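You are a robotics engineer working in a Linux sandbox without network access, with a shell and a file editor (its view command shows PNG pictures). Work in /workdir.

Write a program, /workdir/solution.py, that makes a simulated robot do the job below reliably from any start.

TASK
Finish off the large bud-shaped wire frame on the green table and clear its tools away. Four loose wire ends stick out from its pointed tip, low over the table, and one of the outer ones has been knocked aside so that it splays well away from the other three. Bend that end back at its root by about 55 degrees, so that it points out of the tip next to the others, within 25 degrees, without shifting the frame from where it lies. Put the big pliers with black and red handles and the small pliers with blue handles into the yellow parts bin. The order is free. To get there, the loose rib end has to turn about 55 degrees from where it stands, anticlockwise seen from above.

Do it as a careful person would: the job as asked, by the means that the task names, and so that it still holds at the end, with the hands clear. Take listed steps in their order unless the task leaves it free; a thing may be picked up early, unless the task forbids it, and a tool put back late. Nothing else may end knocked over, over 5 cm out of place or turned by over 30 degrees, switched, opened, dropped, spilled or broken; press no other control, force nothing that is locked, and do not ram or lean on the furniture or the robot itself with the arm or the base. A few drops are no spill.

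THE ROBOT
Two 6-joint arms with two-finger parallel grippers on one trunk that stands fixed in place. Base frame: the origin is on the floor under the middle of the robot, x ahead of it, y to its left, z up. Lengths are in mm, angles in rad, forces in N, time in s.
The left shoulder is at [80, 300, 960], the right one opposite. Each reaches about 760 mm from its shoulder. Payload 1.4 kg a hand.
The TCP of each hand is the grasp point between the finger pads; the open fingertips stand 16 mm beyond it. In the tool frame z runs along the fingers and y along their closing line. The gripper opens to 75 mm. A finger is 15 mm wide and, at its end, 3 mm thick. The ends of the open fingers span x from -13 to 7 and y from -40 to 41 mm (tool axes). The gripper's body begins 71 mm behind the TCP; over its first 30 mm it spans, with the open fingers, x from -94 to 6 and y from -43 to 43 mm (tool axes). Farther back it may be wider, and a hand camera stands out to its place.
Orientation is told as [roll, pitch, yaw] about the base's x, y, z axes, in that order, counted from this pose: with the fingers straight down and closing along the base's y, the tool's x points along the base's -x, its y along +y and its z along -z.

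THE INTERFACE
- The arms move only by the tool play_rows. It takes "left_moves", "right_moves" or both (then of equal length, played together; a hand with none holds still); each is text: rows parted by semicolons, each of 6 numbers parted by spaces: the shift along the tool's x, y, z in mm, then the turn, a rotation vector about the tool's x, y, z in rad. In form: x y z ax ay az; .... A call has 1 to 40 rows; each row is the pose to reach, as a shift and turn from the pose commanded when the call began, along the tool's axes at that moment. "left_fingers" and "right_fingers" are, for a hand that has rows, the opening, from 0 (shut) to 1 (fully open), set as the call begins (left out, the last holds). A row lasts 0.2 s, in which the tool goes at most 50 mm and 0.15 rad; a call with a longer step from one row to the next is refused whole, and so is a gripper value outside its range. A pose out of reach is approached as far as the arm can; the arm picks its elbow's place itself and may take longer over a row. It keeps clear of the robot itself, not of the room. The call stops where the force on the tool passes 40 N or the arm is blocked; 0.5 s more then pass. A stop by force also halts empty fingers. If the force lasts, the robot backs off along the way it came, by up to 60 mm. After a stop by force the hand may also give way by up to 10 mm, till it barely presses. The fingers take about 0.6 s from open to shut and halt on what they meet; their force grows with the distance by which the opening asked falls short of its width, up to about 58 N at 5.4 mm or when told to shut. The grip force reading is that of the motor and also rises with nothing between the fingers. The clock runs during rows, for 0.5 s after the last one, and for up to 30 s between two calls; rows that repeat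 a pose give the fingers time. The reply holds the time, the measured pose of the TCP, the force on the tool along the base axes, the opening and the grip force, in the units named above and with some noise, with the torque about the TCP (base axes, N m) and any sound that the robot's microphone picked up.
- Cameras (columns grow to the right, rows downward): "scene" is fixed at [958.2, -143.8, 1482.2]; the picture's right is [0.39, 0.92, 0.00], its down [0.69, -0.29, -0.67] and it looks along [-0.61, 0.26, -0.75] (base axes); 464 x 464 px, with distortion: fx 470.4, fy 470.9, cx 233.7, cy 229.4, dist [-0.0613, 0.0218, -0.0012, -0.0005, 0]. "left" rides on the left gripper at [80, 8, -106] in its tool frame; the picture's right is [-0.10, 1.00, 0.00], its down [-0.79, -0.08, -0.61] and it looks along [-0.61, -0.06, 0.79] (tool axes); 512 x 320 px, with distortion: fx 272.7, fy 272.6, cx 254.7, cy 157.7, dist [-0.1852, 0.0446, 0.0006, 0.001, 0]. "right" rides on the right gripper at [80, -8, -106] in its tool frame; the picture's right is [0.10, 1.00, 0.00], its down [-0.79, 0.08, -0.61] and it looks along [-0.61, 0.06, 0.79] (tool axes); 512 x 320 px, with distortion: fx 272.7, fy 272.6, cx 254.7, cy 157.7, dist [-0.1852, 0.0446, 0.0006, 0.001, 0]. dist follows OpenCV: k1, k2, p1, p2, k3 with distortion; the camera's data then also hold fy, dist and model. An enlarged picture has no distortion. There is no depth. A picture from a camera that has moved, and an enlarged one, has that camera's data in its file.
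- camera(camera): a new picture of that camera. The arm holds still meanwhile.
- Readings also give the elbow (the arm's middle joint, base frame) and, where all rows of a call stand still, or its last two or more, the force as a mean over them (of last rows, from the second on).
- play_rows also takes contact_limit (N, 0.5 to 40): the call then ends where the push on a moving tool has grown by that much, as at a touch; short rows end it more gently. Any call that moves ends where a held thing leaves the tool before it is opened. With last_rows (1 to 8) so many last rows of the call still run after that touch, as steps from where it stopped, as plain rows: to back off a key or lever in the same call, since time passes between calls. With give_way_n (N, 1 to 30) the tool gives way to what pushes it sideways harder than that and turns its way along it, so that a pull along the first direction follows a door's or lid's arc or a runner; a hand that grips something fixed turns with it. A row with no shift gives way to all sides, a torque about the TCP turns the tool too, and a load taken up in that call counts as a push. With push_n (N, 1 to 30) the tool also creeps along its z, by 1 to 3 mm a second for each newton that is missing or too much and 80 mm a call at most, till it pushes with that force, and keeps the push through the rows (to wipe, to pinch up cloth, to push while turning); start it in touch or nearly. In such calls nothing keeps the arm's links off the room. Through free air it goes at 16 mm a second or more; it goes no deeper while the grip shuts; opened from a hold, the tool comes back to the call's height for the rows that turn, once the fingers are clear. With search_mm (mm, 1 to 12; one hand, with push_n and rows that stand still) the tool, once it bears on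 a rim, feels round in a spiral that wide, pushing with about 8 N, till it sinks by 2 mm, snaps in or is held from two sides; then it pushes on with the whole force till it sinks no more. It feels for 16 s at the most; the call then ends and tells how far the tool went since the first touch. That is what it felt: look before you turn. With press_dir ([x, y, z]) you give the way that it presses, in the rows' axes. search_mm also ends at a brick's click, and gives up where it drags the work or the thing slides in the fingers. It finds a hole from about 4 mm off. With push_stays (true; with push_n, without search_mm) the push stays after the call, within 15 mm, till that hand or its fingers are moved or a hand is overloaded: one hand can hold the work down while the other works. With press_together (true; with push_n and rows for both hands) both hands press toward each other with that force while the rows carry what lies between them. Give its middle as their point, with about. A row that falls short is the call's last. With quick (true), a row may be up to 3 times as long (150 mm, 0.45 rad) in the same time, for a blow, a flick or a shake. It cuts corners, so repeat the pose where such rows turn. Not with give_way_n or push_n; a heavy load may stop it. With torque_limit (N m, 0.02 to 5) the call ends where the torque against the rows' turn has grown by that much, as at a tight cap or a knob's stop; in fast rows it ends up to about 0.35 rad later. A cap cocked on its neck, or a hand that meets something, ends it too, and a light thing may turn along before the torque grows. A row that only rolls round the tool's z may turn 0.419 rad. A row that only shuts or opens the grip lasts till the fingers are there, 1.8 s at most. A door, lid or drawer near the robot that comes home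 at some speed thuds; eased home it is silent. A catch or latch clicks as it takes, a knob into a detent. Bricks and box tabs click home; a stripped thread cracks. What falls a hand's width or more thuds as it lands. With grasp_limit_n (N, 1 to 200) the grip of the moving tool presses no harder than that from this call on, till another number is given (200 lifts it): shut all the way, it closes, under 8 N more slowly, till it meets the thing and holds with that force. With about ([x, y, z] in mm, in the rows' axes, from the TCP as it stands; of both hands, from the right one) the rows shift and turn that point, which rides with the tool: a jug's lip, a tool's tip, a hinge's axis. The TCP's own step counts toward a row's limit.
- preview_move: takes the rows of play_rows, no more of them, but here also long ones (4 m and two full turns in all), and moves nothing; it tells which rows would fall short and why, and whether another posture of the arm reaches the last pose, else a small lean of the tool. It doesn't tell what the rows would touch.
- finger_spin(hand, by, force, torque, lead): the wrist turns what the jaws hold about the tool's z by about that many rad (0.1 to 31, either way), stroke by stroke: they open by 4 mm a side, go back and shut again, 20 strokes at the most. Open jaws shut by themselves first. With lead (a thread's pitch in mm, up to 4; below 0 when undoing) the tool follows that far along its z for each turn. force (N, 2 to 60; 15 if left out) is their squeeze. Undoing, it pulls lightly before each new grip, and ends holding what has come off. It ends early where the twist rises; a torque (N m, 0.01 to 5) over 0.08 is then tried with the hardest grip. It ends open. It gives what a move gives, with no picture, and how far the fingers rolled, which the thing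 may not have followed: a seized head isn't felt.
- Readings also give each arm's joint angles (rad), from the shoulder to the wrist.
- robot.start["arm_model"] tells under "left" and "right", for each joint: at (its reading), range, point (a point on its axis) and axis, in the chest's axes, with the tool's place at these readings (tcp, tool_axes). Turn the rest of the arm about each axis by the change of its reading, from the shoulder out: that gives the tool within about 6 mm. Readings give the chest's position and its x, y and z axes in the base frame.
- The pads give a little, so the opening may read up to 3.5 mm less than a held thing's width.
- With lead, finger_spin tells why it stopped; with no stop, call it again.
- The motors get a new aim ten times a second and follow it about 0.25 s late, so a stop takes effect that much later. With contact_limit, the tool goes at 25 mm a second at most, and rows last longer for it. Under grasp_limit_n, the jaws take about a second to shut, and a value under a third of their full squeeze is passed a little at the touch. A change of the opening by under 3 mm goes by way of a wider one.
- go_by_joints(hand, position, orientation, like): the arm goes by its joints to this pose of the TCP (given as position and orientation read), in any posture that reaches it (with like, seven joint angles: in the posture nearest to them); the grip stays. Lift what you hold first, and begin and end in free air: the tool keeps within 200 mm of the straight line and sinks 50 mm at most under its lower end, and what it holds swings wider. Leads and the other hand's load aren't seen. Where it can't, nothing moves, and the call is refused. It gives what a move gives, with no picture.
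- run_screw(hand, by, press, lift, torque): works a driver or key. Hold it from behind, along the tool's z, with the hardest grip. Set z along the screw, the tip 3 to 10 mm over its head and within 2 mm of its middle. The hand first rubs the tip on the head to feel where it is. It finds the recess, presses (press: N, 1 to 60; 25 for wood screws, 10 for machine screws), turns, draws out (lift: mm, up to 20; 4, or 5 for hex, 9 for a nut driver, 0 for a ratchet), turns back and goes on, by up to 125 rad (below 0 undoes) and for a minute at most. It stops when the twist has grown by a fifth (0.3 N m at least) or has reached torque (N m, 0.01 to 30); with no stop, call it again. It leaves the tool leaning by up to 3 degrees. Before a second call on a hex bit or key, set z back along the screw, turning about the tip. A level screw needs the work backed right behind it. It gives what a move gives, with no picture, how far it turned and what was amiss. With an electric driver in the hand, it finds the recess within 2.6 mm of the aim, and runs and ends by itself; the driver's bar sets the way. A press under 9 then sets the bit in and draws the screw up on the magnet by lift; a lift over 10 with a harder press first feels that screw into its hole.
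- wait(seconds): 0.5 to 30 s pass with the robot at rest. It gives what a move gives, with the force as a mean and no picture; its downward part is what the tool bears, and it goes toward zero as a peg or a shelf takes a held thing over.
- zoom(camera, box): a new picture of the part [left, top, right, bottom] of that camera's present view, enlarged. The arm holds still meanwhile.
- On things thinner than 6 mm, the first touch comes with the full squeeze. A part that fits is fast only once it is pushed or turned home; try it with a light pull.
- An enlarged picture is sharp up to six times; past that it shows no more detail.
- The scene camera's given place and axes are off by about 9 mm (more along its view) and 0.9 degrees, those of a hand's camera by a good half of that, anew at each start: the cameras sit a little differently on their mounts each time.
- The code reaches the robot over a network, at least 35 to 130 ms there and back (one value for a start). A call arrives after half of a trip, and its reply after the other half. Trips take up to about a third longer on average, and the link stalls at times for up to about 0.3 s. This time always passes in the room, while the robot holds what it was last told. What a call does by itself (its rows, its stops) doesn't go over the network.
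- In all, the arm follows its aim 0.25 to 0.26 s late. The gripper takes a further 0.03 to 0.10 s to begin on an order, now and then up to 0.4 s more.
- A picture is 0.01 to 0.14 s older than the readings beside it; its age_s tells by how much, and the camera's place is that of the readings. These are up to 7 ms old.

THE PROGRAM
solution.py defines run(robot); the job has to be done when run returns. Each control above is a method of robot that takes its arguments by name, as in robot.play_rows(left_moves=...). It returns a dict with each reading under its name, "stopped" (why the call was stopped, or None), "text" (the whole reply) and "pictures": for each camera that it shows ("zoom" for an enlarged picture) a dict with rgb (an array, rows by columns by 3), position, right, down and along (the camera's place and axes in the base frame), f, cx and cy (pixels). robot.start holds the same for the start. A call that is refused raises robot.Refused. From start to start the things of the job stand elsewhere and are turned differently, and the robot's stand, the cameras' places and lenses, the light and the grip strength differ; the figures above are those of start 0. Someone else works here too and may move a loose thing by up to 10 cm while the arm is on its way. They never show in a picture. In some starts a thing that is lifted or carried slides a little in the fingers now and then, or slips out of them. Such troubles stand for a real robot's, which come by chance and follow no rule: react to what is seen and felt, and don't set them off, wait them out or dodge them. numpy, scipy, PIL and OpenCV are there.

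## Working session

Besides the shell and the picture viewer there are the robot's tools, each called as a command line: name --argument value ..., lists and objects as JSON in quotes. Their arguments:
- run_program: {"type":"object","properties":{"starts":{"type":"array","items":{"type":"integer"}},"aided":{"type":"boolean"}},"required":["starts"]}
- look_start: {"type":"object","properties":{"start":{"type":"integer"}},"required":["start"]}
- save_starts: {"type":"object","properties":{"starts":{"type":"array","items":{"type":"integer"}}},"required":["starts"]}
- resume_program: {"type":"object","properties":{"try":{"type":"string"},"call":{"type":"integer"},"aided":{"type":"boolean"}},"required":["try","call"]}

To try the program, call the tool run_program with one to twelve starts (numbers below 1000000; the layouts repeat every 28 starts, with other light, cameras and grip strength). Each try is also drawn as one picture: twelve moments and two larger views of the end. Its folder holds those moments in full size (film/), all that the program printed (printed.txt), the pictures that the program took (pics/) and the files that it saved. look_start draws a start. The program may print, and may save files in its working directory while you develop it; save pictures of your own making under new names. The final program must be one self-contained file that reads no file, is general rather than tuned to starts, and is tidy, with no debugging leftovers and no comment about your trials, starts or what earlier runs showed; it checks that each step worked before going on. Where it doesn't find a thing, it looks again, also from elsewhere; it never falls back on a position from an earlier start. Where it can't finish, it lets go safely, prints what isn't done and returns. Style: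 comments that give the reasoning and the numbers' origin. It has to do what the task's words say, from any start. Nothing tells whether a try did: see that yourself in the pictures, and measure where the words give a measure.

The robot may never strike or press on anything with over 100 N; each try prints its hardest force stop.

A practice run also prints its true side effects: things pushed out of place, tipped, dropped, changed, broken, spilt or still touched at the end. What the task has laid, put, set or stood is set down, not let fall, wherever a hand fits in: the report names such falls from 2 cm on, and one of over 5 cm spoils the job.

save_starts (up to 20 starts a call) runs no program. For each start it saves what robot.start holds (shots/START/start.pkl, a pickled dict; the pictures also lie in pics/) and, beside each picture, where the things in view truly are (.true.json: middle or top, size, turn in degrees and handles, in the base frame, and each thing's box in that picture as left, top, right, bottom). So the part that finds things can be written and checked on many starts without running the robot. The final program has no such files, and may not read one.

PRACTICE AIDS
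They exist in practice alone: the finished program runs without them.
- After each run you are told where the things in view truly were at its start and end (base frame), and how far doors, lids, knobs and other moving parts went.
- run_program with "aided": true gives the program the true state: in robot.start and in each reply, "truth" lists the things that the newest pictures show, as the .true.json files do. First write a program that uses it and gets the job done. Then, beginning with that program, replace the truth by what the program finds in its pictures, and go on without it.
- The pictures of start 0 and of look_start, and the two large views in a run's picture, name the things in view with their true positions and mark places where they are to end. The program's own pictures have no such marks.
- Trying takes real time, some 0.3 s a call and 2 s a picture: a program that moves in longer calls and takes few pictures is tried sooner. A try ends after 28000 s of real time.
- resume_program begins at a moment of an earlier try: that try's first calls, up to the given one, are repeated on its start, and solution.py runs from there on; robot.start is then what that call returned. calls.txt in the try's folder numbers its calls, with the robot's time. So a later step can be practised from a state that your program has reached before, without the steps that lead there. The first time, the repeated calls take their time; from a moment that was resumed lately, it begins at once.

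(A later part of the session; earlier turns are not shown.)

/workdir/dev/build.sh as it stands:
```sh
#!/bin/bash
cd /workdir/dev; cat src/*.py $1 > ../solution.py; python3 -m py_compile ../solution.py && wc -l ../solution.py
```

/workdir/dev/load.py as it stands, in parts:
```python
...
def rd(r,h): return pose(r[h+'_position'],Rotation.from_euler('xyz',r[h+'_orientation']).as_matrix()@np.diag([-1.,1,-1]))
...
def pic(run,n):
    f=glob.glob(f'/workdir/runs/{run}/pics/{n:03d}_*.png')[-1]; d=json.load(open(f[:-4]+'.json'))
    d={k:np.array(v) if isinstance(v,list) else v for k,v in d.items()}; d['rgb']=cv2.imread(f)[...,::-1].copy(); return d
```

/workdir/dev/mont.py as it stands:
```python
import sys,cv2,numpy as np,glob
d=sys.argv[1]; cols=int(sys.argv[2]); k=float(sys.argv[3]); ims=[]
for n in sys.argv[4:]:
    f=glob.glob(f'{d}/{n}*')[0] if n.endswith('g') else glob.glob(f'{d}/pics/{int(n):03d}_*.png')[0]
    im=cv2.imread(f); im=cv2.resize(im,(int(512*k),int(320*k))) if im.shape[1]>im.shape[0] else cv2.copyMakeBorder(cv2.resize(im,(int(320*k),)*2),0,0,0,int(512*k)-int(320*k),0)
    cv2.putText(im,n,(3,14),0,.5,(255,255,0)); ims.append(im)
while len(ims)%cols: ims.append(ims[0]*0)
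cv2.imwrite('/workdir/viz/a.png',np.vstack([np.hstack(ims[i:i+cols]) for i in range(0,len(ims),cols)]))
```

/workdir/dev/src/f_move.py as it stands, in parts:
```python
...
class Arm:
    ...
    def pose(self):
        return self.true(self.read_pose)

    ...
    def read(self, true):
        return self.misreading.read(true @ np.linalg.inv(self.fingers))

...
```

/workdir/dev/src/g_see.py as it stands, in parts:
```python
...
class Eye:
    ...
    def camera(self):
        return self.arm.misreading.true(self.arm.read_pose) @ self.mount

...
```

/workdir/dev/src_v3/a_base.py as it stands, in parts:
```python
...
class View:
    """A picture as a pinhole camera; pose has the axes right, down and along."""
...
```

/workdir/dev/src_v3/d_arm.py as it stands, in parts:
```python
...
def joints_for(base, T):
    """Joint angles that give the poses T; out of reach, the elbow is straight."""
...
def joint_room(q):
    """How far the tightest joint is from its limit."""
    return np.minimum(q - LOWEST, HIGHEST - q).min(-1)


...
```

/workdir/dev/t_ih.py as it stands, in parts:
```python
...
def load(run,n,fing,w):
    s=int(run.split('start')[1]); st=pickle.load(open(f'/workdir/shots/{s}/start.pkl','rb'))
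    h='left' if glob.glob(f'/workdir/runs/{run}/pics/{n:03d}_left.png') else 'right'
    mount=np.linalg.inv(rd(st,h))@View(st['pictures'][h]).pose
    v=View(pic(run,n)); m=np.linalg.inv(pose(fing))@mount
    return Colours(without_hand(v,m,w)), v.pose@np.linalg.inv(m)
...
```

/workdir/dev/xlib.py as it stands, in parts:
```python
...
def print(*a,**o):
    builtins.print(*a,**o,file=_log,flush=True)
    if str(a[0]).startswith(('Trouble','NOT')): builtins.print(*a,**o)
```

run_program --starts '[22,5,1]' --aided true

```text
start 22: the program ran to its end; ended at 347 s after 163 calls; force stops 0; side effects: none; picture: runs/026_start22/film.png
truly, at the start (base frame, mm): combination pliers middle [381.0, 218.0, 728.0], turned -92.0 degrees; scrap tray top [370.0, -80.0, 724.0], turned -180.0 degrees; small blue pliers middle [464.0, 425.0, 727.0], turned -142.0 degrees; parts bin middle [370.0, -80.0, 782.0], turned -180.0 degrees; pliers handle middle [407.0, 231.0, 728.0], turned to 1.0 degrees (shut 0.0, open 32.0)
truly, at the end (base frame, mm): combination pliers middle [386.0, -87.0, 732.0], turned -89.0 degrees; scrap tray top [370.0, -80.0, 724.0], turned 180.0 degrees; small blue pliers middle [399.0, -74.0, 746.0], turned 89.0 degrees; thick wooden mandrel middle [460.0, 540.0, 780.0], turned -180.0 degrees; red lamp cord middle [98.0, -599.0, 1093.0]; parts bin middle [370.0, -80.0, 782.0], turned 180.0 degrees; large wire frame middle [656.0, 148.0, 870.0], turned -177.0 degrees; pliers handle middle [379.0, -85.0, 747.0], turned to -0.0 degrees (shut 0.0, open 32.0); small started wire frame middle [590.0, 660.0, 770.0], turned 180.0 degrees; pliers handle middle [412.0, -72.0, 732.0], turned to 1.5 degrees (shut 0.0, open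 32.0)
truly, parts that move: pliers handle turns from 0 (shut) to 32 (open) degrees: 1 at the start, 1 to 6 on the way, 6 at the end; raised wire end middle turns from 0 (shut) to 178 (open) degrees: 0 at the start, 0 to 0 on the way, 0 at the end; raised wire end tip turns from 0 (shut) to 178 (open) degrees: -0 at the start, -0 to -0 on the way, -0 at the end; loose rib end tip turns from 0 (shut) to 178 (open) degrees: -0 at the start, -0 to -0 on the way, -0 at the end; loose rib end tip turns from 0 (shut) to 178 (open) degrees: -0 at the start, -0 to -0 on the way, -0 at the end; loose rib end tip turns from 0 (shut) to 178 (open) degrees: -0 at the start, -0 to -0 on the way, -0 at the end; loose rib end middle turns from 0 (shut) to 178 (open) degrees: -0 at the start, -0 to -0 on the way, -0 at the end; loose rib end middle turns from 0 (shut) to 178 (open) degrees: -0 at the start, -0 to -0 on the way, -0 at the end
Trouble: the big pliers slipped out of the hand.
Trouble: the left arm was stopped on its way: stopped in row 1 (left hand): the held thing left the tool; the commanded pose is now the measured one.

start 5: the program ran to its end; ended at 277 s after 143 calls; force stops 0; side effects: none; picture: runs/026_start5/film.png
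truly, at the start (base frame, mm): combination pliers middle [410.0, 141.0, 728.0], turned -94.0 degrees; scrap tray top [394.0, -190.0, 724.0], turned -180.0 degrees; small blue pliers middle [403.0, 369.0, 727.0], turned -98.0 degrees; parts bin middle [394.0, -190.0, 782.0], turned -180.0 degrees; pliers handle middle [429.0, 375.0, 726.0], turned to 6.0 degrees (shut 0.0, open 32.0); thick wooden mandrel middle [484.0, 430.0, 780.0], turned -180.0 degrees; pliers handle middle [437.0, 153.0, 728.0], turned to 1.0 degrees (shut 0.0, open 32.0); upright wire end tip middle [527.0, 529.0, 876.0], turned to -0.0 degrees (shut 0.0, open 178.0); upright wire end middle middle [529.0, 530.0, 849.0], turned to -0.0 degrees (shut 0.0, open 178.0); upright wire end middle [530.0, 530.0, 827.0], turned to -0.0 degrees (shut 0.0, open 178.0); small started wire frame middle [614.0, 550.0, 770.0], turned 180.0 degrees; large wire frame middle [680.0, 34.0, 870.0], turned -180.0 degrees; upright wire end middle middle [699.0, 570.0, 852.0], turned to 0.0 degrees (shut 0.0, open 178.0); red lamp cord middle [148.0, -599.0, 1093.0]
truly, at the end (base frame, mm): combination pliers middle [404.0, -205.0, 732.0], turned -83.0 degrees; scrap tray top [395.0, -198.0, 724.0], turned 179.0 degrees; small blue pliers middle [424.0, -204.0, 741.0], turned -89.0 degrees; thick wooden mandrel middle [484.0, 430.0, 780.0], turned -180.0 degrees; red lamp cord middle [148.0, -599.0, 1093.0]; straight wire end tip middle [568.0, 202.0, 869.0], turned to -0.0 degrees (shut 0.0, open 178.0); parts bin middle [395.0, -198.0, 782.0], turned 179.0 degrees; pliers handle middle [442.0, -192.0, 750.0], turned to 1.3 degrees (shut 0.0, open 32.0); pliers handle middle [437.0, -191.0, 732.0], turned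 to 9.4 degrees (shut 0.0, open 32.0); small started wire frame middle [614.0, 550.0, 770.0], turned 180.0 degrees; loose rib end tip middle [621.0, -139.0, 782.0], turned to -0.0 degrees (shut 0.0, open 178.0)
truly, parts that move: pliers handle turns from 0 (shut) to 32 (open) degrees: 6 at the start, 6 to 6 on the way, 6 at the end; pliers handle turns from 0 (shut) to 32 (open) degrees: 1 at the start, 0.4 to 1 on the way, 0.4 at the end; upright wire end tip turns from 0 (shut) to 178 (open) degrees: -0 at the start, -0 to -0 on the way, -0 at the end; upright wire end middle turns from 0 (shut) to 178 (open) degrees: -0 at the start, -0 to -0 on the way, -0 at the end; upright wire end turns from 0 (shut) to 178 (open) degrees: -0 at the start, -0 to -0 on the way, -0 at the end; upright wire end middle turns from 0 (shut) to 178 (open) degrees: 0 at the start, 0 to 0 on the way, 0 at the end; straight wire end tip turns from 0 (shut) to 178 (open) degrees: -0 at the start, -0 to -0 on the way, -0 at the end; straight wire end middle turns from 0 (shut) to 178 (open) degrees: -0 at the start, -0 to -0 on the way, -0 at the end

start 1: the program ran to its end; ended at 393 s after 184 calls; force stops 0; side effects: none; picture: runs/026_start1/film.png
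truly, at the start (base frame, mm): combination pliers middle [411.0, 172.0, 728.0], turned -104.0 degrees; scrap tray top [418.0, -160.0, 724.0], turned 1.0 degrees; small blue pliers middle [505.0, 388.0, 727.0], turned -165.0 degrees; parts bin middle [418.0, -160.0, 782.0], turned 1.0 degrees; pliers handle middle [439.0, 179.0, 728.0], turned to 1.0 degrees (shut 0.0, open 32.0); pliers handle middle [521.0, 366.0, 726.0], turned to 6.0 degrees (shut 0.0, open 32.0); thick wooden mandrel middle [540.0, 480.0, 780.0], turned -180.0 degrees; upright wire end tip middle [583.0, 579.0, 876.0], turned to -0.0 degrees (shut 0.0, open 178.0); upright wire end middle middle [585.0, 580.0, 849.0], turned to -0.0 degrees (shut 0.0, open 178.0); upright wire end tip middle [691.0, 513.0, 879.0], turned to -0.0 degrees (shut 0.0, open 178.0); large wire frame middle [736.0, 84.0, 870.0], turned -180.0 degrees; red lamp cord middle [148.0, -549.0, 1093.0]; small started wire frame middle [670.0, 600.0, 770.0], turned 180.0 degrees
truly, at the end (base frame, mm): combination pliers middle [441.0, -140.0, 732.0], turned -83.0 degrees; scrap tray top [420.0, -147.0, 724.0], turned 4.0 degrees; small blue pliers middle [436.0, -164.0, 745.0], turned -82.0 degrees; thick wooden mandrel middle [540.0, 480.0, 780.0], turned -180.0 degrees; red lamp cord middle [148.0, -549.0, 1093.0]; raised wire end middle [611.0, 134.0, 966.0], turned to -0.0 degrees (shut 0.0, open 178.0); raised wire end middle middle [626.0, 142.0, 977.0], turned to 0.0 degrees (shut 0.0, open 178.0); parts bin middle [420.0, -147.0, 782.0], turned 4.0 degrees; pliers handle middle [454.0, -150.0, 744.0], turned to -0.0 degrees (shut 0.0, open 32.0); pliers handle middle [463.0, -123.0, 732.0], turned to 0.0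 degrees (shut 0.0, open 32.0); small started wire frame middle [670.0, 600.0, 770.0], turned 180.0 degrees
truly, parts that move: pliers handle turns from 0 (shut) to 32 (open) degrees: 1 at the start, 1 to 1 on the way, 1 at the end; pliers handle turns from 0 (shut) to 32 (open) degrees: 6 at the start, 6 to 6 on the way, 6 at the end; upright wire end tip turns from 0 (shut) to 178 (open) degrees: -0 at the start, -0 to -0 on the way, -0 at the end; upright wire end middle turns from 0 (shut) to 178 (open) degrees: -0 at the start, -0 to -0 on the way, -0 at the end; upright wire end tip turns from 0 (shut) to 178 (open) degrees: -0 at the start, -0 to -0 on the way, -0 at the end; raised wire end middle turns from 0 (shut) to 178 (open) degrees: 0 at the start, 0 to 0 on the way, 0 at the end; raised wire end tip turns from 0 (shut) to 178 (open) degrees: -0 at the start, -0 to -0 on the way, -0 at the end; loose rib end tip turns from 0 (shut) to 178 (open) degrees: -0 at the start, -0 to -0 on the way, -0 at the end
```

```bash
cd /workdir; for s in 22 5; do echo == $s; sed -E 's/  low ([-0-9.]+) \[[^]]*\] None/ L\1/g; s/reg [0-9.]+ \[[^]]*\] //g' runs/026_start$s/log.txt | cut -c1-330; done
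```

```text
== 22
scene share 0.35
bin 0.041 0.115 mandrel 0.048 
survey [647. 148.] [([362.0, -78.0], 180), ([456.0, 538.0], 13), ([385.0, 219.0], -93), ([464.0, 416.0], -146)]
chi 3 fingers [ 4.5 -2.3 -3.5] 0.73
chi 1 chi 2 fingers [ 1.9 -2.3  5.7] 0.84
chi 5 chi 6 bin 0.037 0.161 chi 5 
see [np.float64(1.93)] spread 0.02 [385. 220. 730.] -93 mandrel 0.056 
plans [0, 2, 99, 101, 1143, 103, 1131, 1061] left [-1.0, 0.0, -0.04] False

see [np.float64(1.63)] spread 0.03 [387. 228. 731.] -94 
see [np.float64(1.24)] spread 0.04 [384. 225. 729.] -94  L7.5 L7.4 L5.9 L4.9 L2.7
pick gone 28.35578151895561 {'comb': (393, 217, 728, -92, 0), 'smal': (470, 417, 727, -142, 0), 'part': (370, -80, 782, -180, 0)}
width 16.0 53.4
Trouble: the big pliers slipped out of the hand.
Trouble: the left arm was stopped on its way: stopped in row 1 (left hand): the held thing left the tool; the commanded pose is now the measured one.
scene share 0.35
bin 0.053 0.114 mandrel 0.049 
survey [646. 151.] [([362.0, -79.0], 179), ([457.0, 539.0], 14), ([367.0, 219.0], -91), ([464.0, 416.0], -145)]
chi 2 chi 5 chi 2 chi 9 chi 8 bin 0.026 0.145 chi 6 
see [np.float64(1.91)] spread 0.01 [366. 223. 729.] -92 mandrel 0.058 
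plans [0, 2, 41, 27, 1146, 105, 1129, 1061] left [-1.0, 0.0, -0.0] False

see [np.float64(1.52)] spread 0.02 [366. 228. 734.] -92 
see [np.float64(1.24)] spread 0.01 [365. 229. 731.] -92  L7.4 L7.6 L7.9 L6.6 L0.4
pick gone 29.88659592794363 {'comb': (374, 221, 728, -92, 0), 'smal': (470, 417, 727, -142, 0), 'part': (370, -80, 782, -180, 0)}
width 15.9 54.4

in hand [np.float64(0.94), np.float64(0.63), np.float64(0.3)] spread 0.05 [ 2.5  0.3 -0.5  3.5 -2.   2.1] 15.9 {'comb': (367, 222, 766, -92, 2), 'smal': (470, 417, 727, -142, 0), 'part': (370, -80, 782, -180, 0)}
placing 0.0 [-24.   4.  13.] lean 5

in hand [np.float64(0.96), np.float64(0.65), np.float64(0.38)] spread 0.04 [-1.2  1.9 -1.4  4.3 -1.8 -0. ] 15.9 {'comb': (397, -50, 869, -89, 4), 'smal': (470, 417, 727, -142, 0), 'part': (370, -80, 782, -180, 0)}
bin 0.044 0.052 hover [-1.5 -3.8  0.6 -1.1 -4.9  0.3] believed [-23.1 -28.6 149.6]
  d [ 0  0 -5]  d [1 0 2]  d [0 2 0]  d [0 0 2]  d [0 0 3]  d [0 0 2]  d [0 0 4] L15.1 L13.1 L3.2 L1.0
above the floor [-0.7 -4.4 -0. ] {'comb': (398, -86, 732, -89, 1), 'smal': (470, 417, 727, -142, 0), 'part': (370, -80, 782, 180, 0)}

see [np.float64(1.66), np.float64(1.94)] spread 0.09 [393. -95. 723.] -90 mandrel 0.330 chi 5 
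see [np.float64(1.95)] spread 0.12 [464. 417. 727.] -146 mandrel 0.032 
plans [1199, 7, 1209, 0, 1189, 1061, 1166, 1061] left [1.0, 1.0, -0.28] False

see [np.float64(1.64)] spread 0.11 [465. 415. 727.] -146 mandrel 0.063 
see [np.float64(1.62)] spread 0.10 [463. 414. 728.] -146 mandrel 0.045  L8.1 L6.6 L7.5 L5.2 L0.7
pick gone 28.08981843503659 {'comb': (398, -86, 732, -89, 0), 'smal': (470, 417, 727, -142, 0), 'part': (370, -80, 782, 180, 0)}
width 12.3 54.4

in hand [np.float64(1.34), np.float64(1.1), np.float64(1.02)] spread 0.13 [-3.6 -1.5  2.4  1.4 -0.2  0.1] 12.3 {'comb': (398, -86, 732, -89, 0), 'smal': (456, 411, 757, -138, 2), 'part': (370, -80, 782, 180, 0)}

in hand [np.float64(1.05), np.float64(0.84), np.float64(0.9)] spread 0.03 [ 2.7 -9.5  3.7  4.7  0.5 -5.2] 12.3 {'comb': (398, -86, 732, -89, 0), 'smal': (383, 428, 780, -145, 30), 'part': (370, -80, 782, 180, 0)}
placing 0.1 [-25.  -5.  14.] lean -2

in hand [np.float64(1.54), np.float64(1.22), np.float64(1.11)] spread 0.06 [-0.3  0.1  2.  -4.1  1.7 -5. ] 12.3 {'comb': (398, -86, 732, -89, 0), 'smal': (391, -57, 875, 90, 7), 'part': (370, -80, 782, 180, 0)}
bin 0.026 0.062 hover [9.6 2.8 2.2 4.6 2.7 2.1] believed [-22.3 -24.8 150.6]
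placing 0.0 [-21.  -7.  12.] lean -2

in hand [np.float64(1.54), np.float64(1.2), np.float64(1.1)] spread 0.06 [ 0.2 -0.4  2.  -3.6  1.9 -4.2] 12.3 {'comb': (398, -86, 732, -89, 0), 'smal': (391, -51, 882, 91, 2), 'part': (370, -80, 782, 180, 0)}
bin 0.018 0.046 hover [-0.5 -0.5 -1.  -0.7  6.5 -0.6] believed [-22.  -24.8 156.7]
  d [ 1 -2  1]  d [ 1 -1 -1]  d [-2  1 -2]  d [-3  4 -2]  d [-2  3 -2]  d [0 1 1]  d [0 1 2] L8.2 L9.0 L6.3 L0.5
above the floor [-0.4 -5.3 10.2] {'comb': (398, -86, 732, -89, 0), 'smal': (389, -74, 748, 90, 2), 'part': (370, -80, 782, 180, 0)}

see [np.float64(1.27), np.float64(1.69)] spread 0.00 [389. -73. 747.] 88 mandrel 0.001 
== 5
scene share 0.35
bin 0.053 0.121 mandrel 0.094 
survey [693.  50.] [([401.0, -182.0], -180), ([502.0, 440.0], 4), ([437.0, 154.0], -95), ([432.0, 376.0], -102)]
chi 2 fingers [-1.7 -3.7 -2.8] 0.75
chi 4 fingers [-7.8 -0.2 10.3] 0.82
chi 4 chi 2 chi 12 bin 0.051 0.155 chi 4 
see [np.float64(1.94)] spread 0.03 [434. 153. 732.] -95 mandrel 0.073 
plans [0, 8, 98, 105, 1108, 3, 1098, 105] left [-1.0, 0.0, -0.33] False

see [np.float64(1.84)] spread 0.00 [427. 153. 732.] -95 
see [np.float64(1.55)] spread 0.02 [428. 159. 735.] -95  L5.5 L7.6 L7.0 L9.4 L0.9
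pick gone 30.37355340857846 {'comb': (422, 140, 728, -94, 0), 'smal': (412, 367, 727, -98, 0), 'part': (394, -190, 782, -180, 0)}
width 15.5 54.9

in hand [np.float64(1.02), np.float64(0.46), np.float64(0.53)] spread 0.07 [-0.2 -3.4 -0.   6.5 -1.8 -0.7] 15.5 {'comb': (410, 149, 763, -95, 3), 'smal': (412, 367, 727, -98, 0), 'part': (394, -190, 782, -180, 0)}
placing 0.2 [-26.   4.  17.] lean 3

in hand [np.float64(0.92), np.float64(0.44), np.float64(0.54)] spread 0.02 [-1.2  0.7 -0.4 -0.1 -1.3  4.3] 15.6 {'comb': (422, -158, 869, -89, 3), 'smal': (412, 367, 727, -98, 0), 'part': (394, -190, 782, -180, 0)}
bin 0.024 0.042 hover [ -4.   -1.2  -1.2   1.7 -14.3  -2.3] believed [-24.7 -37.2 154.3]
  d [1 1 0]  d [0 1 1]  d [-1  2  3]  d [-3 -3  7]  d [-1  0  4]  d [1 0 4]  d [ 1  1 -3] L11.0 L11.4 L10.6 L1.5
above the floor [-1.8 -6.7  4.2] {'comb': (423, -205, 734, -90, 3), 'smal': (412, 367, 727, -98, 0), 'part': (395, -198, 782, 179, 0)}

see [np.float64(1.5), np.float64(1.78)] spread 0.09 [ 439. -208.  724.] -91 mandrel 0.113 chi 7 
see [np.float64(1.78)] spread 0.12 [426. 381. 727.] -101 mandrel 0.059 
plans [6, 11, 9, 107, 1189, 1061, 1209, 1061] left [-1.0, 0.0, -0.15] False

see [np.float64(1.91)] spread 0.13 [418. 383. 727.] -101 mandrel 0.083 
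see [np.float64(1.72)] spread 0.11 [418. 384. 729.] -101 mandrel 0.041  L7.7 L7.4 L8.5 L4.6 L0.4
pick gone 28.58639366806051 {'comb': (424, -205, 732, -91, 0), 'smal': (412, 367, 727, -98, 0), 'part': (395, -198, 782, 179, 0)}
width 12.2 55.2

in hand [np.float64(1.42), np.float64(1.12), np.float64(0.62)] spread 0.15 [ 0.9 -3.  -1.8  1.3 -1.1 -0. ] 12.2 {'comb': (424, -205, 732, -91, 0), 'smal': (405, 366, 740, -99, 0), 'part': (395, -198, 782, 179, 0)}

in hand [np.float64(1.35), np.float64(1.09), np.float64(0.71)] spread 0.02 [-2.1 -1.2 -0.7  1.2 -1.2  1.6] 12.0 {'comb': (424, -205, 732, -91, 0), 'smal': (438, 296, 832, -104, 32), 'part': (395, -198, 782, 179, 0)}
placing 2.8 [-26.  -8.  23.] lean 8

in hand [np.float64(1.31), np.float64(1.05), np.float64(0.68)] spread 0.00 [-1.  -1.9 -1.8  0.8 -0.2  0.8] 12.0 {'comb': (424, -205, 732, -91, 0), 'smal': (425, -163, 884, -91, 12), 'part': (395, -198, 782, 179, 0)}
bin 0.019 0.026 hover [ 0.6  1.1 -0.4  0.8 -8.5  1.3] believed [-25.7 -41.  165.5]
  d [  0   1 -14]placing 4.5 [-26.  -8.  26.] lean 9

in hand [np.float64(1.3), np.float64(1.04), np.float64(0.69)] spread 0.00 [-0.8 -0.9 -1.7  0.3 -0.2  1.6] 12.0 {'comb': (424, -205, 732, -91, 0), 'smal': (424, -171, 882, -91, 12), 'part': (395, -198, 782, 179, 0)}
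bin 0.016 0.016 hover [-0.9  0.1 -0.   2.2  0.5  0.2] believed [-24.6 -33.  164.5]
  d [-3  2 -5]  d [-1  2 -7]  d [0 0 0]  d [-1  1 -2]  d [ 1 -2  8]  d [ 1 -2  4]  d [-1  1  0] L6.0 L10.7 L8.0 L3.6 L3.3 L2.1
above the floor [  5.1 -10.4   2.4] {'comb': (423, -205, 732, -90, 0), 'smal': (434, -204, 746, -89, 16), 'part': (395, -198, 782, 179, 0)}

see [np.float64(1.42), np.float64(1.74)] spread 0.00 [ 449. -195.  743.] -89 mandrel 0.008 
```

View /workdir/runs/026_start22/film.png

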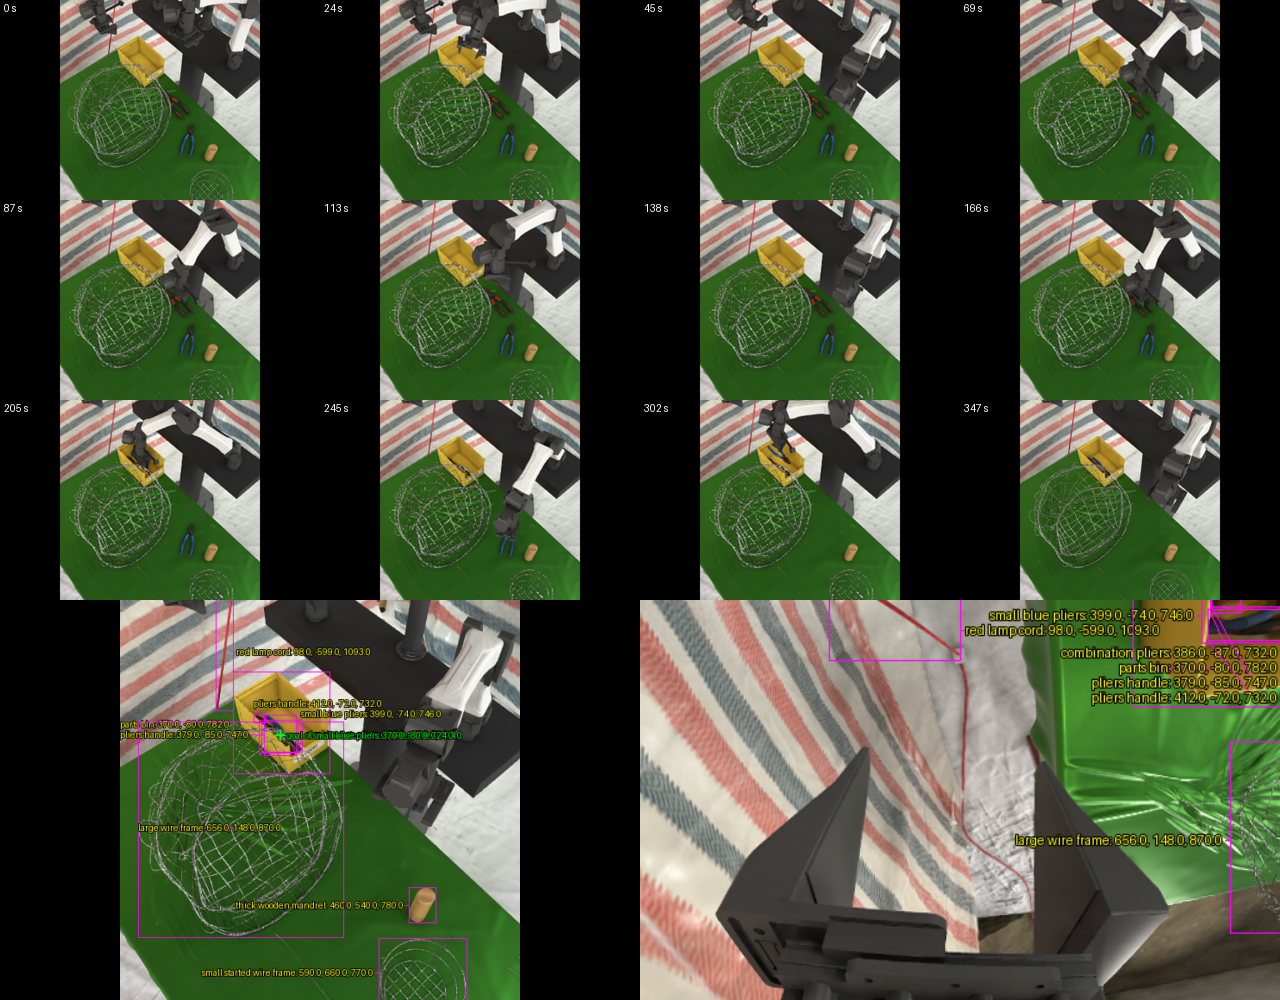

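```bash
cd /workdir; cat > dev/lg.sh <<'EOF'
#!/bin/bash
# compact log
sed -E 's/  low ([-0-9.]+) \[[^]]*\] None/ L\1/g; s/reg [0-9.]+ \[[^]]*\] //g; s/np.float64\(([-0-9.]+)\)/\1/g; s/chi [0-9]+ //g; s/([0-9]\.[0-9])[0-9]{6,}/\1/g; s/ +/ /g; s/, /,/g' /workdir/runs/$1/log.txt | grep -v '^ *$' | cut -c1-${2:-260}
EOF
chmod +x dev/lg.sh; dev/lg.sh 026_start1
```

```text
scene share 0.42
bin 0.077 0.107 mandrel 0.047 
survey [738. 82.] [([423.0,-170.0],1),([545.0,468.0],-33),([425.0,160.0],-104),([510.0,370.0],-167)]
fingers [-2.1 -5.7 8.4] 0.73
fingers [-3.6 2.9 2.4] 0.86
bin 0.041 0.136 
see [1.92] spread 0.02 [424. 161. 729.] -104 mandrel 0.054 
plans [96,103,29,103,1208,3,1193,5] right [-1.0,1.0,-0.51] False
see [1.52] spread 0.04 [418. 169. 736.] -104 
see [1.5] spread 0.03 [416. 169. 737.] -105 L10.8 L12.9 L4.6 L0.6
pick gone 28.8 {'comb': (423,168,728,-104,0),'smal': (507,378,727,-165,0),'part': (418,-160,782,1,0)}
width 15.9 59.8
in hand [1.3,0.97,0.88] spread 0.02 [-3. 1.6 -1.4 -2.7 -0.3 1. ] 15.9 {'comb': (403,146,740,-106,4),'smal': (507,378,727,-165,0),'part': (418,-160,782,1,0)}
placing 1.4 [30. 3. 19.] lean 2
in hand [1.36,1.03,1.07] spread 0.00 [-2.7 -3.3 -3.7 6.1 -1.5 2.1] 15.9 {'comb': (455,-189,878,-85,7),'smal': (507,378,727,-165,0),'part': (418,-160,782,1,0)}
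bin 0.022 0.068 hover [ 4.7 1.1 2. -6.6 15.6 -0.5] believed [ 31.9 -40.7 162.5]
 d [1 1 0] d [1 0 0] d [0 0 1] d [-1 5 2] d [0 2 1] d [ 0 -1 1] d [ 1 -1 2] L9.3 L9.5 L9.4 L6.4 L0.5
above the floor [-1.1 7.1 -1.5] {'comb': (452,-138,733,-83,4),'smal': (507,378,727,-165,0),'part': (420,-148,782,4,0)}
see [0.55,0.91,0.65] spread 0.01 [ 444. -132. 748.] -84 
see [1.85,2.13] spread 0.04 [ 455. -138. 721.] -83 mandrel 0.172 
see [1.87] spread 0.12 [510. 371. 727.] -168 mandrel 0.044 
plans [1292,161,1304,99,1076,1061,1061,1061,21,10] left [0.93,0.87,-0.12] [400.4 121.4]
see [1.76] spread 0.11 [520. 371. 728.] -168 mandrel 0.069 
see [1.74] spread 0.13 [527. 373. 729.] -166 mandrel 0.050 L2.0 L22.5 L-11.4
pick gone 13.1 {'comb': (453,-138,732,-83,0),'smal': (507,378,727,-165,0),'part': (420,-148,782,4,0)}
see [1.2,1.59] spread 0.17 [564. 378. 735.] -168 mandrel 0.131 
plans [1281,100,1303,100,1097,1061,1061,1061,20,10] left [-0.65,0.69,-0.33] [401.8 112.9]
see [1.16,1.32] spread 0.14 [528. 378. 721.] -168 mandrel 0.070 
see [1.27] spread 0.15 [530. 377. 721.] -167 mandrel 0.085 
plans [1283,192,1305,99,1089,1061,1061,1061,20,10] left [0.09,0.61,-0.17] [399.4 116.1]
see [1.65] spread 0.10 [522. 372. 729.] -167 mandrel 0.078 
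see [1.72] spread 0.13 [521. 372. 728.] -167 mandrel 0.050 L2.0 L8.0 L8.9 L5.0 L0.2
pick gone 24.0 {'comb': (453,-138,732,-83,0),'smal': (507,378,727,-165,0),'part': (420,-148,782,4,0)}
width 12.6 59.0
in hand [1.42,1.2,1.22] spread 0.17 [-3.1 0.5 1. -1.9 2. -3.3] 12.6 {'comb': (453,-138,732,-83,0),'smal': (500,373,751,-160,1),'part': (420,-148,782,4,0)}
 L8.4 L9.3 L9.3 L5.2 L-0.0
laid 32.1 {'comb': (453,-138,732,-83,0),'smal': (386,121,727,-103,1),'part': (420,-148,782,4,0)}
see [1.66] spread 0.15 [396. 120. 722.] -106 mandrel 0.188 
plans [25,103,11,100,1194,0,1220,0] right [-1.0,1.0,-0.27] False
see [1.74] spread 0.15 [385. 126. 728.] -106 
see [1.74] spread 0.13 [385. 127. 728.] -106 L10.0 L10.2 L5.3 L0.4
pick gone 25.8 {'comb': (453,-138,732,-83,0),'smal': (386,121,727,-103,0),'part': (420,-148,782,4,0)}
width 12.3 59.1
in hand [1.56,1.27,1.13] spread 0.16 [ 0.3 2.9 -0. -0.1 -0.7 -4.6] 12.2 {'comb': (453,-138,732,-83,0),'smal': (375,105,751,-104,3),'part': (420,-148,782,4,0)}
in hand [1.49,1.21,1.13] spread 0.04 [-2.1 1.9 -0.2 0.7 -1.9 -4.6] 12.2 {'comb': (453,-138,732,-83,0),'smal': (422,146,839,-94,33),'part': (420,-148,782,4,0)}
placing 0.2 [25. -7. 15.] lean 2
in hand [1.43,1.15,1.07] spread 0.05 [-1.5 2.1 -0.9 0.2 -1. -5. ] 12.2 {'comb': (453,-138,732,-83,0),'smal': (441,-192,883,-86,5),'part': (420,-148,782,4,0)}
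bin 0.018 0.043 hover [-0.3 0.5 1.8 6.4 2.9 -0.5] believed [ 16.5 -35.5 156. ]
 d [ 0 1 -1] d [0 0 2] d [ 0 -1 1] d [0 1 2] d [0 0 1] d [1 1 2] d [1 0 1] L10.4 L9.6 L10.3 L0.4
above the floor [-2.3 4.6 4. ] {'comb': (453,-138,732,-83,0),'smal': (449,-161,746,-84,3),'part': (420,-147,782,4,0)}
see [1.29,1.6] spread 0.00 [ 446. -161. 739.] -82 mandrel 0.192 
```

```bash
cd /workdir; ls runs/026_start1; grep -n "" runs/026_start1/calls.txt | sed -n '72,100p' | cut -c1-260
```

```text
calls.txt
film
film.png
log.txt
pics
printed.txt
solution.py
72:72 149.7 s zoom
73:73 150.1 s camera
74:74 152.6 s play_rows
75:75 157.2 s play_rows
76:76 159.7 s play_rows
77:77 161.3 s play_rows
78:78 161.5 s zoom
79:79 161.8 s camera
80:80 175.4 s play_rows
81:81 180.0 s play_rows
82:82 180.2 s camera
83:83 184.2 s play_rows
84:84 185.4 s play_rows
85:85 186.9 s play_rows
86:86 188.2 s play_rows
87:87 188.3 s camera
88:88 191.7 s play_rows
89:89 193.6 s play_rows
90:90 196.6 s play_rows
91:91 198.8 s play_rows
92:92 200.1 s play_rows
93:93 201.7 s play_rows
94:94 204.2 s play_rows
95:95 204.4 s camera
96:96 207.3 s play_rows
97:97 207.4 s camera
98:98 224.1 s play_rows
99:99 226.2 s play_rows
100:100 226.3 s camera
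```

```bash
cd /workdir; ls runs/026_start1/pics | awk -F_ '$1>=70 && $1<=125' | tr '\n' ' '; cat > dev/t_q.py <<'EOF'
exec(open('/workdir/dev/load.py').read())
run=sys.argv[1]
st=pickle.load(open('/workdir/shots/1/start.pkl','rb'))
mount=np.linalg.inv(rd(st,'left'))@View(st['pictures']['left']).pose
for n in map(int,sys.argv[2:]):
    d=pic(run,n); T=View(d).pose@np.linalg.inv(mount); q=joints_for(np.array([60,300,960.]),T)
    print(n,T[:3,3].round(),q.round(2),joint_room(q).round(2),T[:3,2].round(2))
EOF

```

```text
083_right.json 083_right.png 088_right.json 088_right.png 091_zoom.json 091_zoom.png 092_right.json 092_right.png 098_zoom.json 098_zoom.png 099_left.json 099_left.png 103_left.json 103_left.png 109_left.json 109_left.png 118_left.json 118_left.png 121_left.json 121_left.png 125_left.json 125_left.png 
```

```bash
cd /workdir; OMP_NUM_THREADS=1 python3 dev/t_q.py 026_start1 99 103 109 118 121 125; ls runs/026_start1/pics | awk -F_ '$1>125' | grep png | tr '\n' ' '; rm -f viz/a.png; python3 dev/mont.py runs/026_start1 3 0.8 99 103 109 118 121 125
```

```text
99 [410. 384. 948.] [0.18 0.51 1.31 1.31 0.07 0.18] 0.22 [-0.    0.07 -1.  ]
103 [520. 356. 829.] [0.12 1.09 0.77 1.28 0.   0.01] 0.25 [ 0.  0. -1.]
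109 [536. 358. 786.] [0.12 1.24 0.64 1.25 0.   0.  ] 0.19 [ 0.01  0.   -1.  ]
118 [552. 363. 746.] [ 0.12  1.34  0.61  1.15  0.01 -0.01] 0.16 [ 0.05  0.02 -1.  ]
121 [522. 356. 828.] [0.12 1.09 0.77 1.27 0.   0.01] 0.26 [ 0.01  0.   -1.  ]
125 [547. 400. 826.] [ 0.2   1.    0.95  1.    0.03 -0.05] 0.5 [ 0.19  0.07 -0.98]
127_left.png 131_left.png 133_left.png 144_left.png 147_left.png 148_left.png 158_left.png 163_left.png 169_right.png 171_right.png 181_right.png 184_right.png 185_right.png 188_right.png 189_right.png 195_right.png 196_right.png 210_right.png 214_right.png 
```

View /workdir/viz/a.png

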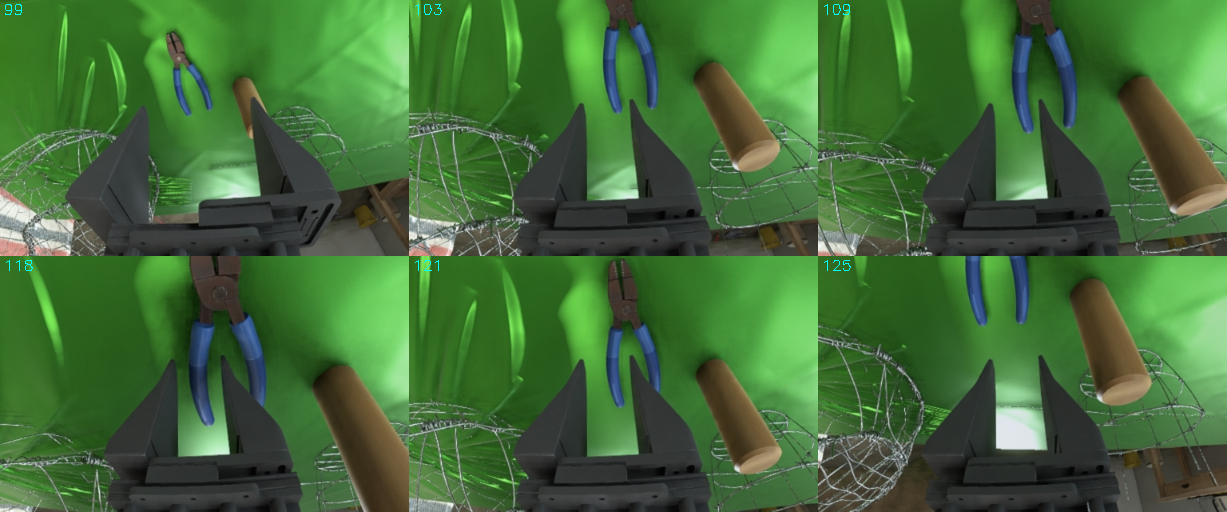

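```bash
cd /workdir; cat > dev/x12.py <<'EOF'
def run(robot):
    r=robot.wait(seconds=0.5)
    import builtins
    for k in('left_joint angles','left_position','left_elbow','left_orientation'): builtins.print(k,r[k])
    builtins.print([(j['range']) for j in robot.start['arm_model']['left']['joints']] if 'arm_model' in robot.start else '')
EOF
dev/build.sh "x12.py"; python3 - <<'EOF'
import pickle
s=pickle.load(open('/workdir/shots/1/start.pkl','rb'))
print(s['arm_model']['left'])
EOF
```

```text
2031 ../solution.py
{'at': [0.00524, 0.46373, 0.0, 1.60326, 1.06343, 1.57725, -0.00524], 'range': [[-2.58309, 3.01942], [-1.53589, 2.05949], [0.0, 0.0], [0.03491, 3.05433], [-1.53589, 1.53589], [0.03491, 3.10669], [-2.05949, 2.05949]], 'point': [[60.0, 300.0, -40.9], [80.0, 299.9, 0.0], [80.0, 299.9, 0.0], [198.1, 299.2, 236.1], [442.1, 298.0, 172.2], [482.4, 297.8, 98.7], [443.3, 298.2, 63.0]], 'axis': [[0.0, 0.0, -1.0], [0.0053, 1.0, 0.0], [0.0, 0.0, 0.0], [0.0053, 1.0, 0.0], [0.0053, 1.0, 0.0], [0.9999, -0.0053, 0.0112], [-0.0112, -0.0064, 0.9999]], 'slides': [False, False, False, False, False, False, False], 'tcp': [400.8, 299.5, -68.5], 'tool_axes': [[-0.9999, 0.0105, -0.0112], [0.0105, 0.9999, 0.0065], [0.0112, 0.0064, -0.9999]]}
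```

resume_program --try "026_start1" --call 94

```text
start 1: the program crashed; ended at 205 s after 1 calls; force stops 0; side effects: none; picture: runs/027_start1/film.png
truly, at the start (base frame, mm): combination pliers middle [411.0, 172.0, 728.0], turned -104.0 degrees; scrap tray top [418.0, -160.0, 724.0], turned 1.0 degrees; small blue pliers middle [505.0, 388.0, 727.0], turned -165.0 degrees; parts bin middle [418.0, -160.0, 782.0], turned 1.0 degrees; pliers handle middle [439.0, 179.0, 728.0], turned to 1.0 degrees (shut 0.0, open 32.0); pliers handle middle [521.0, 366.0, 726.0], turned to 6.0 degrees (shut 0.0, open 32.0); thick wooden mandrel middle [540.0, 480.0, 780.0], turned -180.0 degrees; upright wire end tip middle [583.0, 579.0, 876.0], turned to -0.0 degrees (shut 0.0, open 178.0); upright wire end middle middle [585.0, 580.0, 849.0], turned to -0.0 degrees (shut 0.0, open 178.0); upright wire end tip middle [691.0, 513.0, 879.0], turned to -0.0 degrees (shut 0.0, open 178.0); large wire frame middle [736.0, 84.0, 870.0], turned -180.0 degrees; red lamp cord middle [148.0, -549.0, 1093.0]; small started wire frame middle [670.0, 600.0, 770.0], turned 180.0 degrees
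truly, at the end (base frame, mm): combination pliers middle [441.0, -140.0, 732.0], turned -83.0 degrees; scrap tray top [420.0, -148.0, 724.0], turned 4.0 degrees; small blue pliers middle [505.0, 388.0, 727.0], turned -165.0 degrees; pliers handle middle [521.0, 366.0, 726.0], turned to 6.0 degrees (shut 0.0, open 32.0); thick wooden mandrel middle [540.0, 480.0, 780.0], turned -180.0 degrees; upright wire end middle middle [585.0, 580.0, 849.0], turned to -0.0 degrees (shut 0.0, open 178.0); upright wire end tip middle [691.0, 513.0, 879.0], turned to -0.0 degrees (shut 0.0, open 178.0); upright wire end tip middle [583.0, 579.0, 876.0], turned to -0.0 degrees (shut 0.0, open 178.0); small started wire frame middle [670.0, 600.0, 770.0], turned 180.0 degrees; red lamp cord middle [148.0, -549.0, 1093.0]; upright wire end middle middle [755.0, 620.0, 852.0], turned to 0.0 degrees (shut 0.0, open 178.0); large wire frame middle [736.0, 84.0, 870.0], turned -180.0 degrees; parts bin middle [420.0, -148.0, 782.0], turned 4.0 degrees; upright wire end tip middle [757.0, 621.0, 882.0], turned to -0.0 degrees (shut 0.0, open 178.0); pliers handle middle [463.0, -123.0, 732.0], turned to 0.0 degrees (shut 0.0, open 32.0); long piece of binding wire middle [791.0, 705.0, 721.0]
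truly, parts that move: pliers handle turns from 0 (shut) to 32 (open) degrees: 1 at the start, 1 to 1 on the way, 1 at the end; pliers handle turns from 0 (shut) to 32 (open) degrees: 6 at the start, 6 to 6 on the way, 6 at the end; upright wire end tip turns from 0 (shut) to 178 (open) degrees: -0 at the start, -0 to -0 on the way, -0 at the end; upright wire end middle turns from 0 (shut) to 178 (open) degrees: -0 at the start, -0 to -0 on the way, -0 at the end; upright wire end tip turns from 0 (shut) to 178 (open) degrees: -0 at the start, -0 to -0 on the way, -0 at the end; short hooked wire end middle turns from 0 (shut) to 178 (open) degrees: 0 at the start, 0 to 0 on the way, 0 at the end; short hooked wire end tip turns from 0 (shut) to 178 (open) degrees: -0 at the start, -0 to -0 on the way, -0 at the end; long hooked wire end tip turns from 0 (shut) to 178 (open) degrees: 0 at the start, 0 to 0 on the way, 0 at the end
left_joint angles [-0.122, 1.34, 0.0, 0.585, 1.148, 1.583, 0.005]
left_position [555.7, 363.1, 748.8]
left_elbow [333.2, 335.4, 1020.0]
left_orientation [0.011, -0.066, 0.127]
Traceback (most recent call last):
  File "solution.py", line 2031, in run
    builtins.print([(j['range']) for j in robot.start['arm_model']['left']['joints']] if 'arm_model' in robot.start else '')
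                                          ~~~~~~~~~~~~~~~~~~~~~~~~~~~~~~~~^^^^^^^^^^
KeyError: 'joints'
```

```bash
cd /workdir; cat runs/026_start1/pics/121_left.json | tr -d ' \n' | cut -c1-700; echo; grep -a -n "L\?low" runs/026_start1/log.txt | sed -n 3p | cut -c1-600; cat > dev/x12.py <<'EOF'
def run(robot):
    import builtins
    def show(r): builtins.print(r['time_s'],*(r.get(k) for k in('left_joint angles','left_position','left_orientation','left_ft_force','left_ft_torque')))
    show(robot.start)
    for k in range(3):
        robot.camera(camera='left')
        show(robot.wait(seconds=0.5))
EOF
dev/build.sh "x12.py"
```

```text
{"position":[440.4,353.5,932.6],"right":[-0.0171,0.9999,0.0035],"down":[0.783,0.0112,0.622],"along":[0.6219,0.0134,-0.783],"f":272.7,"cx":254.7,"cy":157.7,"fy":272.6,"dist":[-0.1852,0.0446,0.0006,0.001,0],"model":"radial","age_s":0.076}

29:see [np.float64(1.74)] spread 0.13 [527. 373. 729.] -166 mandrel 0.050   low 2.0 [-13.7  -2.2   1.2] None  low 22.5 [10.2  2.  -3.9] None  low -11.4 [-8.2 -1.7  1.2] None
2033 ../solution.py
```

resume_program --try "026_start1" --call 96

```text
start 1: the program ran to its end; ended at 211 s after 6 calls; force stops 0; side effects: none; picture: runs/028_start1/film.png
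truly, at the start (base frame, mm): combination pliers middle [411.0, 172.0, 728.0], turned -104.0 degrees; scrap tray top [418.0, -160.0, 724.0], turned 1.0 degrees; small blue pliers middle [505.0, 388.0, 727.0], turned -165.0 degrees; parts bin middle [418.0, -160.0, 782.0], turned 1.0 degrees; pliers handle middle [439.0, 179.0, 728.0], turned to 1.0 degrees (shut 0.0, open 32.0); pliers handle middle [521.0, 366.0, 726.0], turned to 6.0 degrees (shut 0.0, open 32.0); thick wooden mandrel middle [540.0, 480.0, 780.0], turned -180.0 degrees; upright wire end tip middle [583.0, 579.0, 876.0], turned to -0.0 degrees (shut 0.0, open 178.0); upright wire end middle middle [585.0, 580.0, 849.0], turned to -0.0 degrees (shut 0.0, open 178.0); upright wire end tip middle [691.0, 513.0, 879.0], turned to -0.0 degrees (shut 0.0, open 178.0); large wire frame middle [736.0, 84.0, 870.0], turned -180.0 degrees; red lamp cord middle [148.0, -549.0, 1093.0]; small started wire frame middle [670.0, 600.0, 770.0], turned 180.0 degrees
truly, at the end (base frame, mm): combination pliers middle [441.0, -140.0, 732.0], turned -83.0 degrees; scrap tray top [420.0, -148.0, 724.0], turned 4.0 degrees; small blue pliers middle [505.0, 388.0, 727.0], turned -165.0 degrees; pliers handle middle [521.0, 366.0, 726.0], turned to 6.0 degrees (shut 0.0, open 32.0); thick wooden mandrel middle [540.0, 480.0, 780.0], turned -180.0 degrees; straight wire end tip middle [624.0, 252.0, 869.0], turned to -0.0 degrees (shut 0.0, open 178.0); upright wire end middle [586.0, 580.0, 827.0], turned to -0.0 degrees (shut 0.0, open 178.0); upright wire end middle middle [585.0, 580.0, 849.0], turned to -0.0 degrees (shut 0.0, open 178.0); upright wire end middle middle [690.0, 515.0, 851.0], turned to -0.0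 degrees (shut 0.0, open 178.0); upright wire end tip middle [691.0, 513.0, 879.0], turned to -0.0 degrees (shut 0.0, open 178.0); red lamp cord middle [148.0, -549.0, 1093.0]; small started wire frame middle [670.0, 600.0, 770.0], turned 180.0 degrees; large wire frame middle [736.0, 84.0, 870.0], turned -180.0 degrees; upright wire end middle middle [755.0, 620.0, 852.0], turned to 0.0 degrees (shut 0.0, open 178.0); parts bin middle [420.0, -148.0, 782.0], turned 4.0 degrees; pliers handle middle [463.0, -123.0, 732.0], turned to 0.0 degrees (shut 0.0, open 32.0)
truly, parts that move: pliers handle turns from 0 (shut) to 32 (open) degrees: 1 at the start, 1 to 1 on the way, 1 at the end; pliers handle turns from 0 (shut) to 32 (open) degrees: 6 at the start, 6 to 6 on the way, 6 at the end; upright wire end tip turns from 0 (shut) to 178 (open) degrees: -0 at the start, -0 to -0 on the way, -0 at the end; upright wire end middle turns from 0 (shut) to 178 (open) degrees: -0 at the start, -0 to -0 on the way, -0 at the end; upright wire end tip turns from 0 (shut) to 178 (open) degrees: -0 at the start, -0 to -0 on the way, -0 at the end; pliers handle turns from 0 (shut) to 32 (open) degrees: 0 at the start, 0 to 0 on the way, 0 at the end; upright wire end turns from 0 (shut) to 178 (open) degrees: -0 at the start, -0 to -0 on the way, -0 at the end; upright wire end turns from 0 (shut) to 178 (open) degrees: -0 at the start, -0 to -0 on the way, -0 at the end
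207.3 [-0.12, 1.093, 0.0, 0.771, 1.26, 1.571, -0.007] [522.9, 356.4, 826.9] [0.0, -0.017, 0.113] [-12.3, -1.8, -1.2] [0.04, -0.06, 0.03]
208.6 [-0.12, 1.093, 0.0, 0.763, 1.271, 1.571, -0.007] [522.5, 356.5, 829.4] [0.0, -0.014, 0.113] [-11.2, -1.7, -0.9] [0.02, -0.04, 0.02]
209.9 [-0.12, 1.093, 0.0, 0.763, 1.271, 1.571, -0.007] [522.6, 356.4, 829.5] [0.0, -0.014, 0.113] [-10.3, -1.3, -1.2] [0.01, -0.08, 0.02]
211.2 [-0.12, 1.093, 0.0, 0.763, 1.271, 1.571, -0.007] [522.6, 356.4, 829.5] [0.0, -0.016, 0.113] [-10.5, -1.2, -1.3] [0.0, -0.07, 0.03]
```

```bash
cd /workdir; ls runs/028_start1/pics | tail -8; rm -f viz/a.png; python3 dev/mont.py runs/028_start1 3 0.8 $(ls runs/028_start1/pics | grep left.png | tail -3 | cut -c1-3)
```

```text
122_left.json
122_left.png
124_left.json
124_left.png
126_left.json
126_left.png
```

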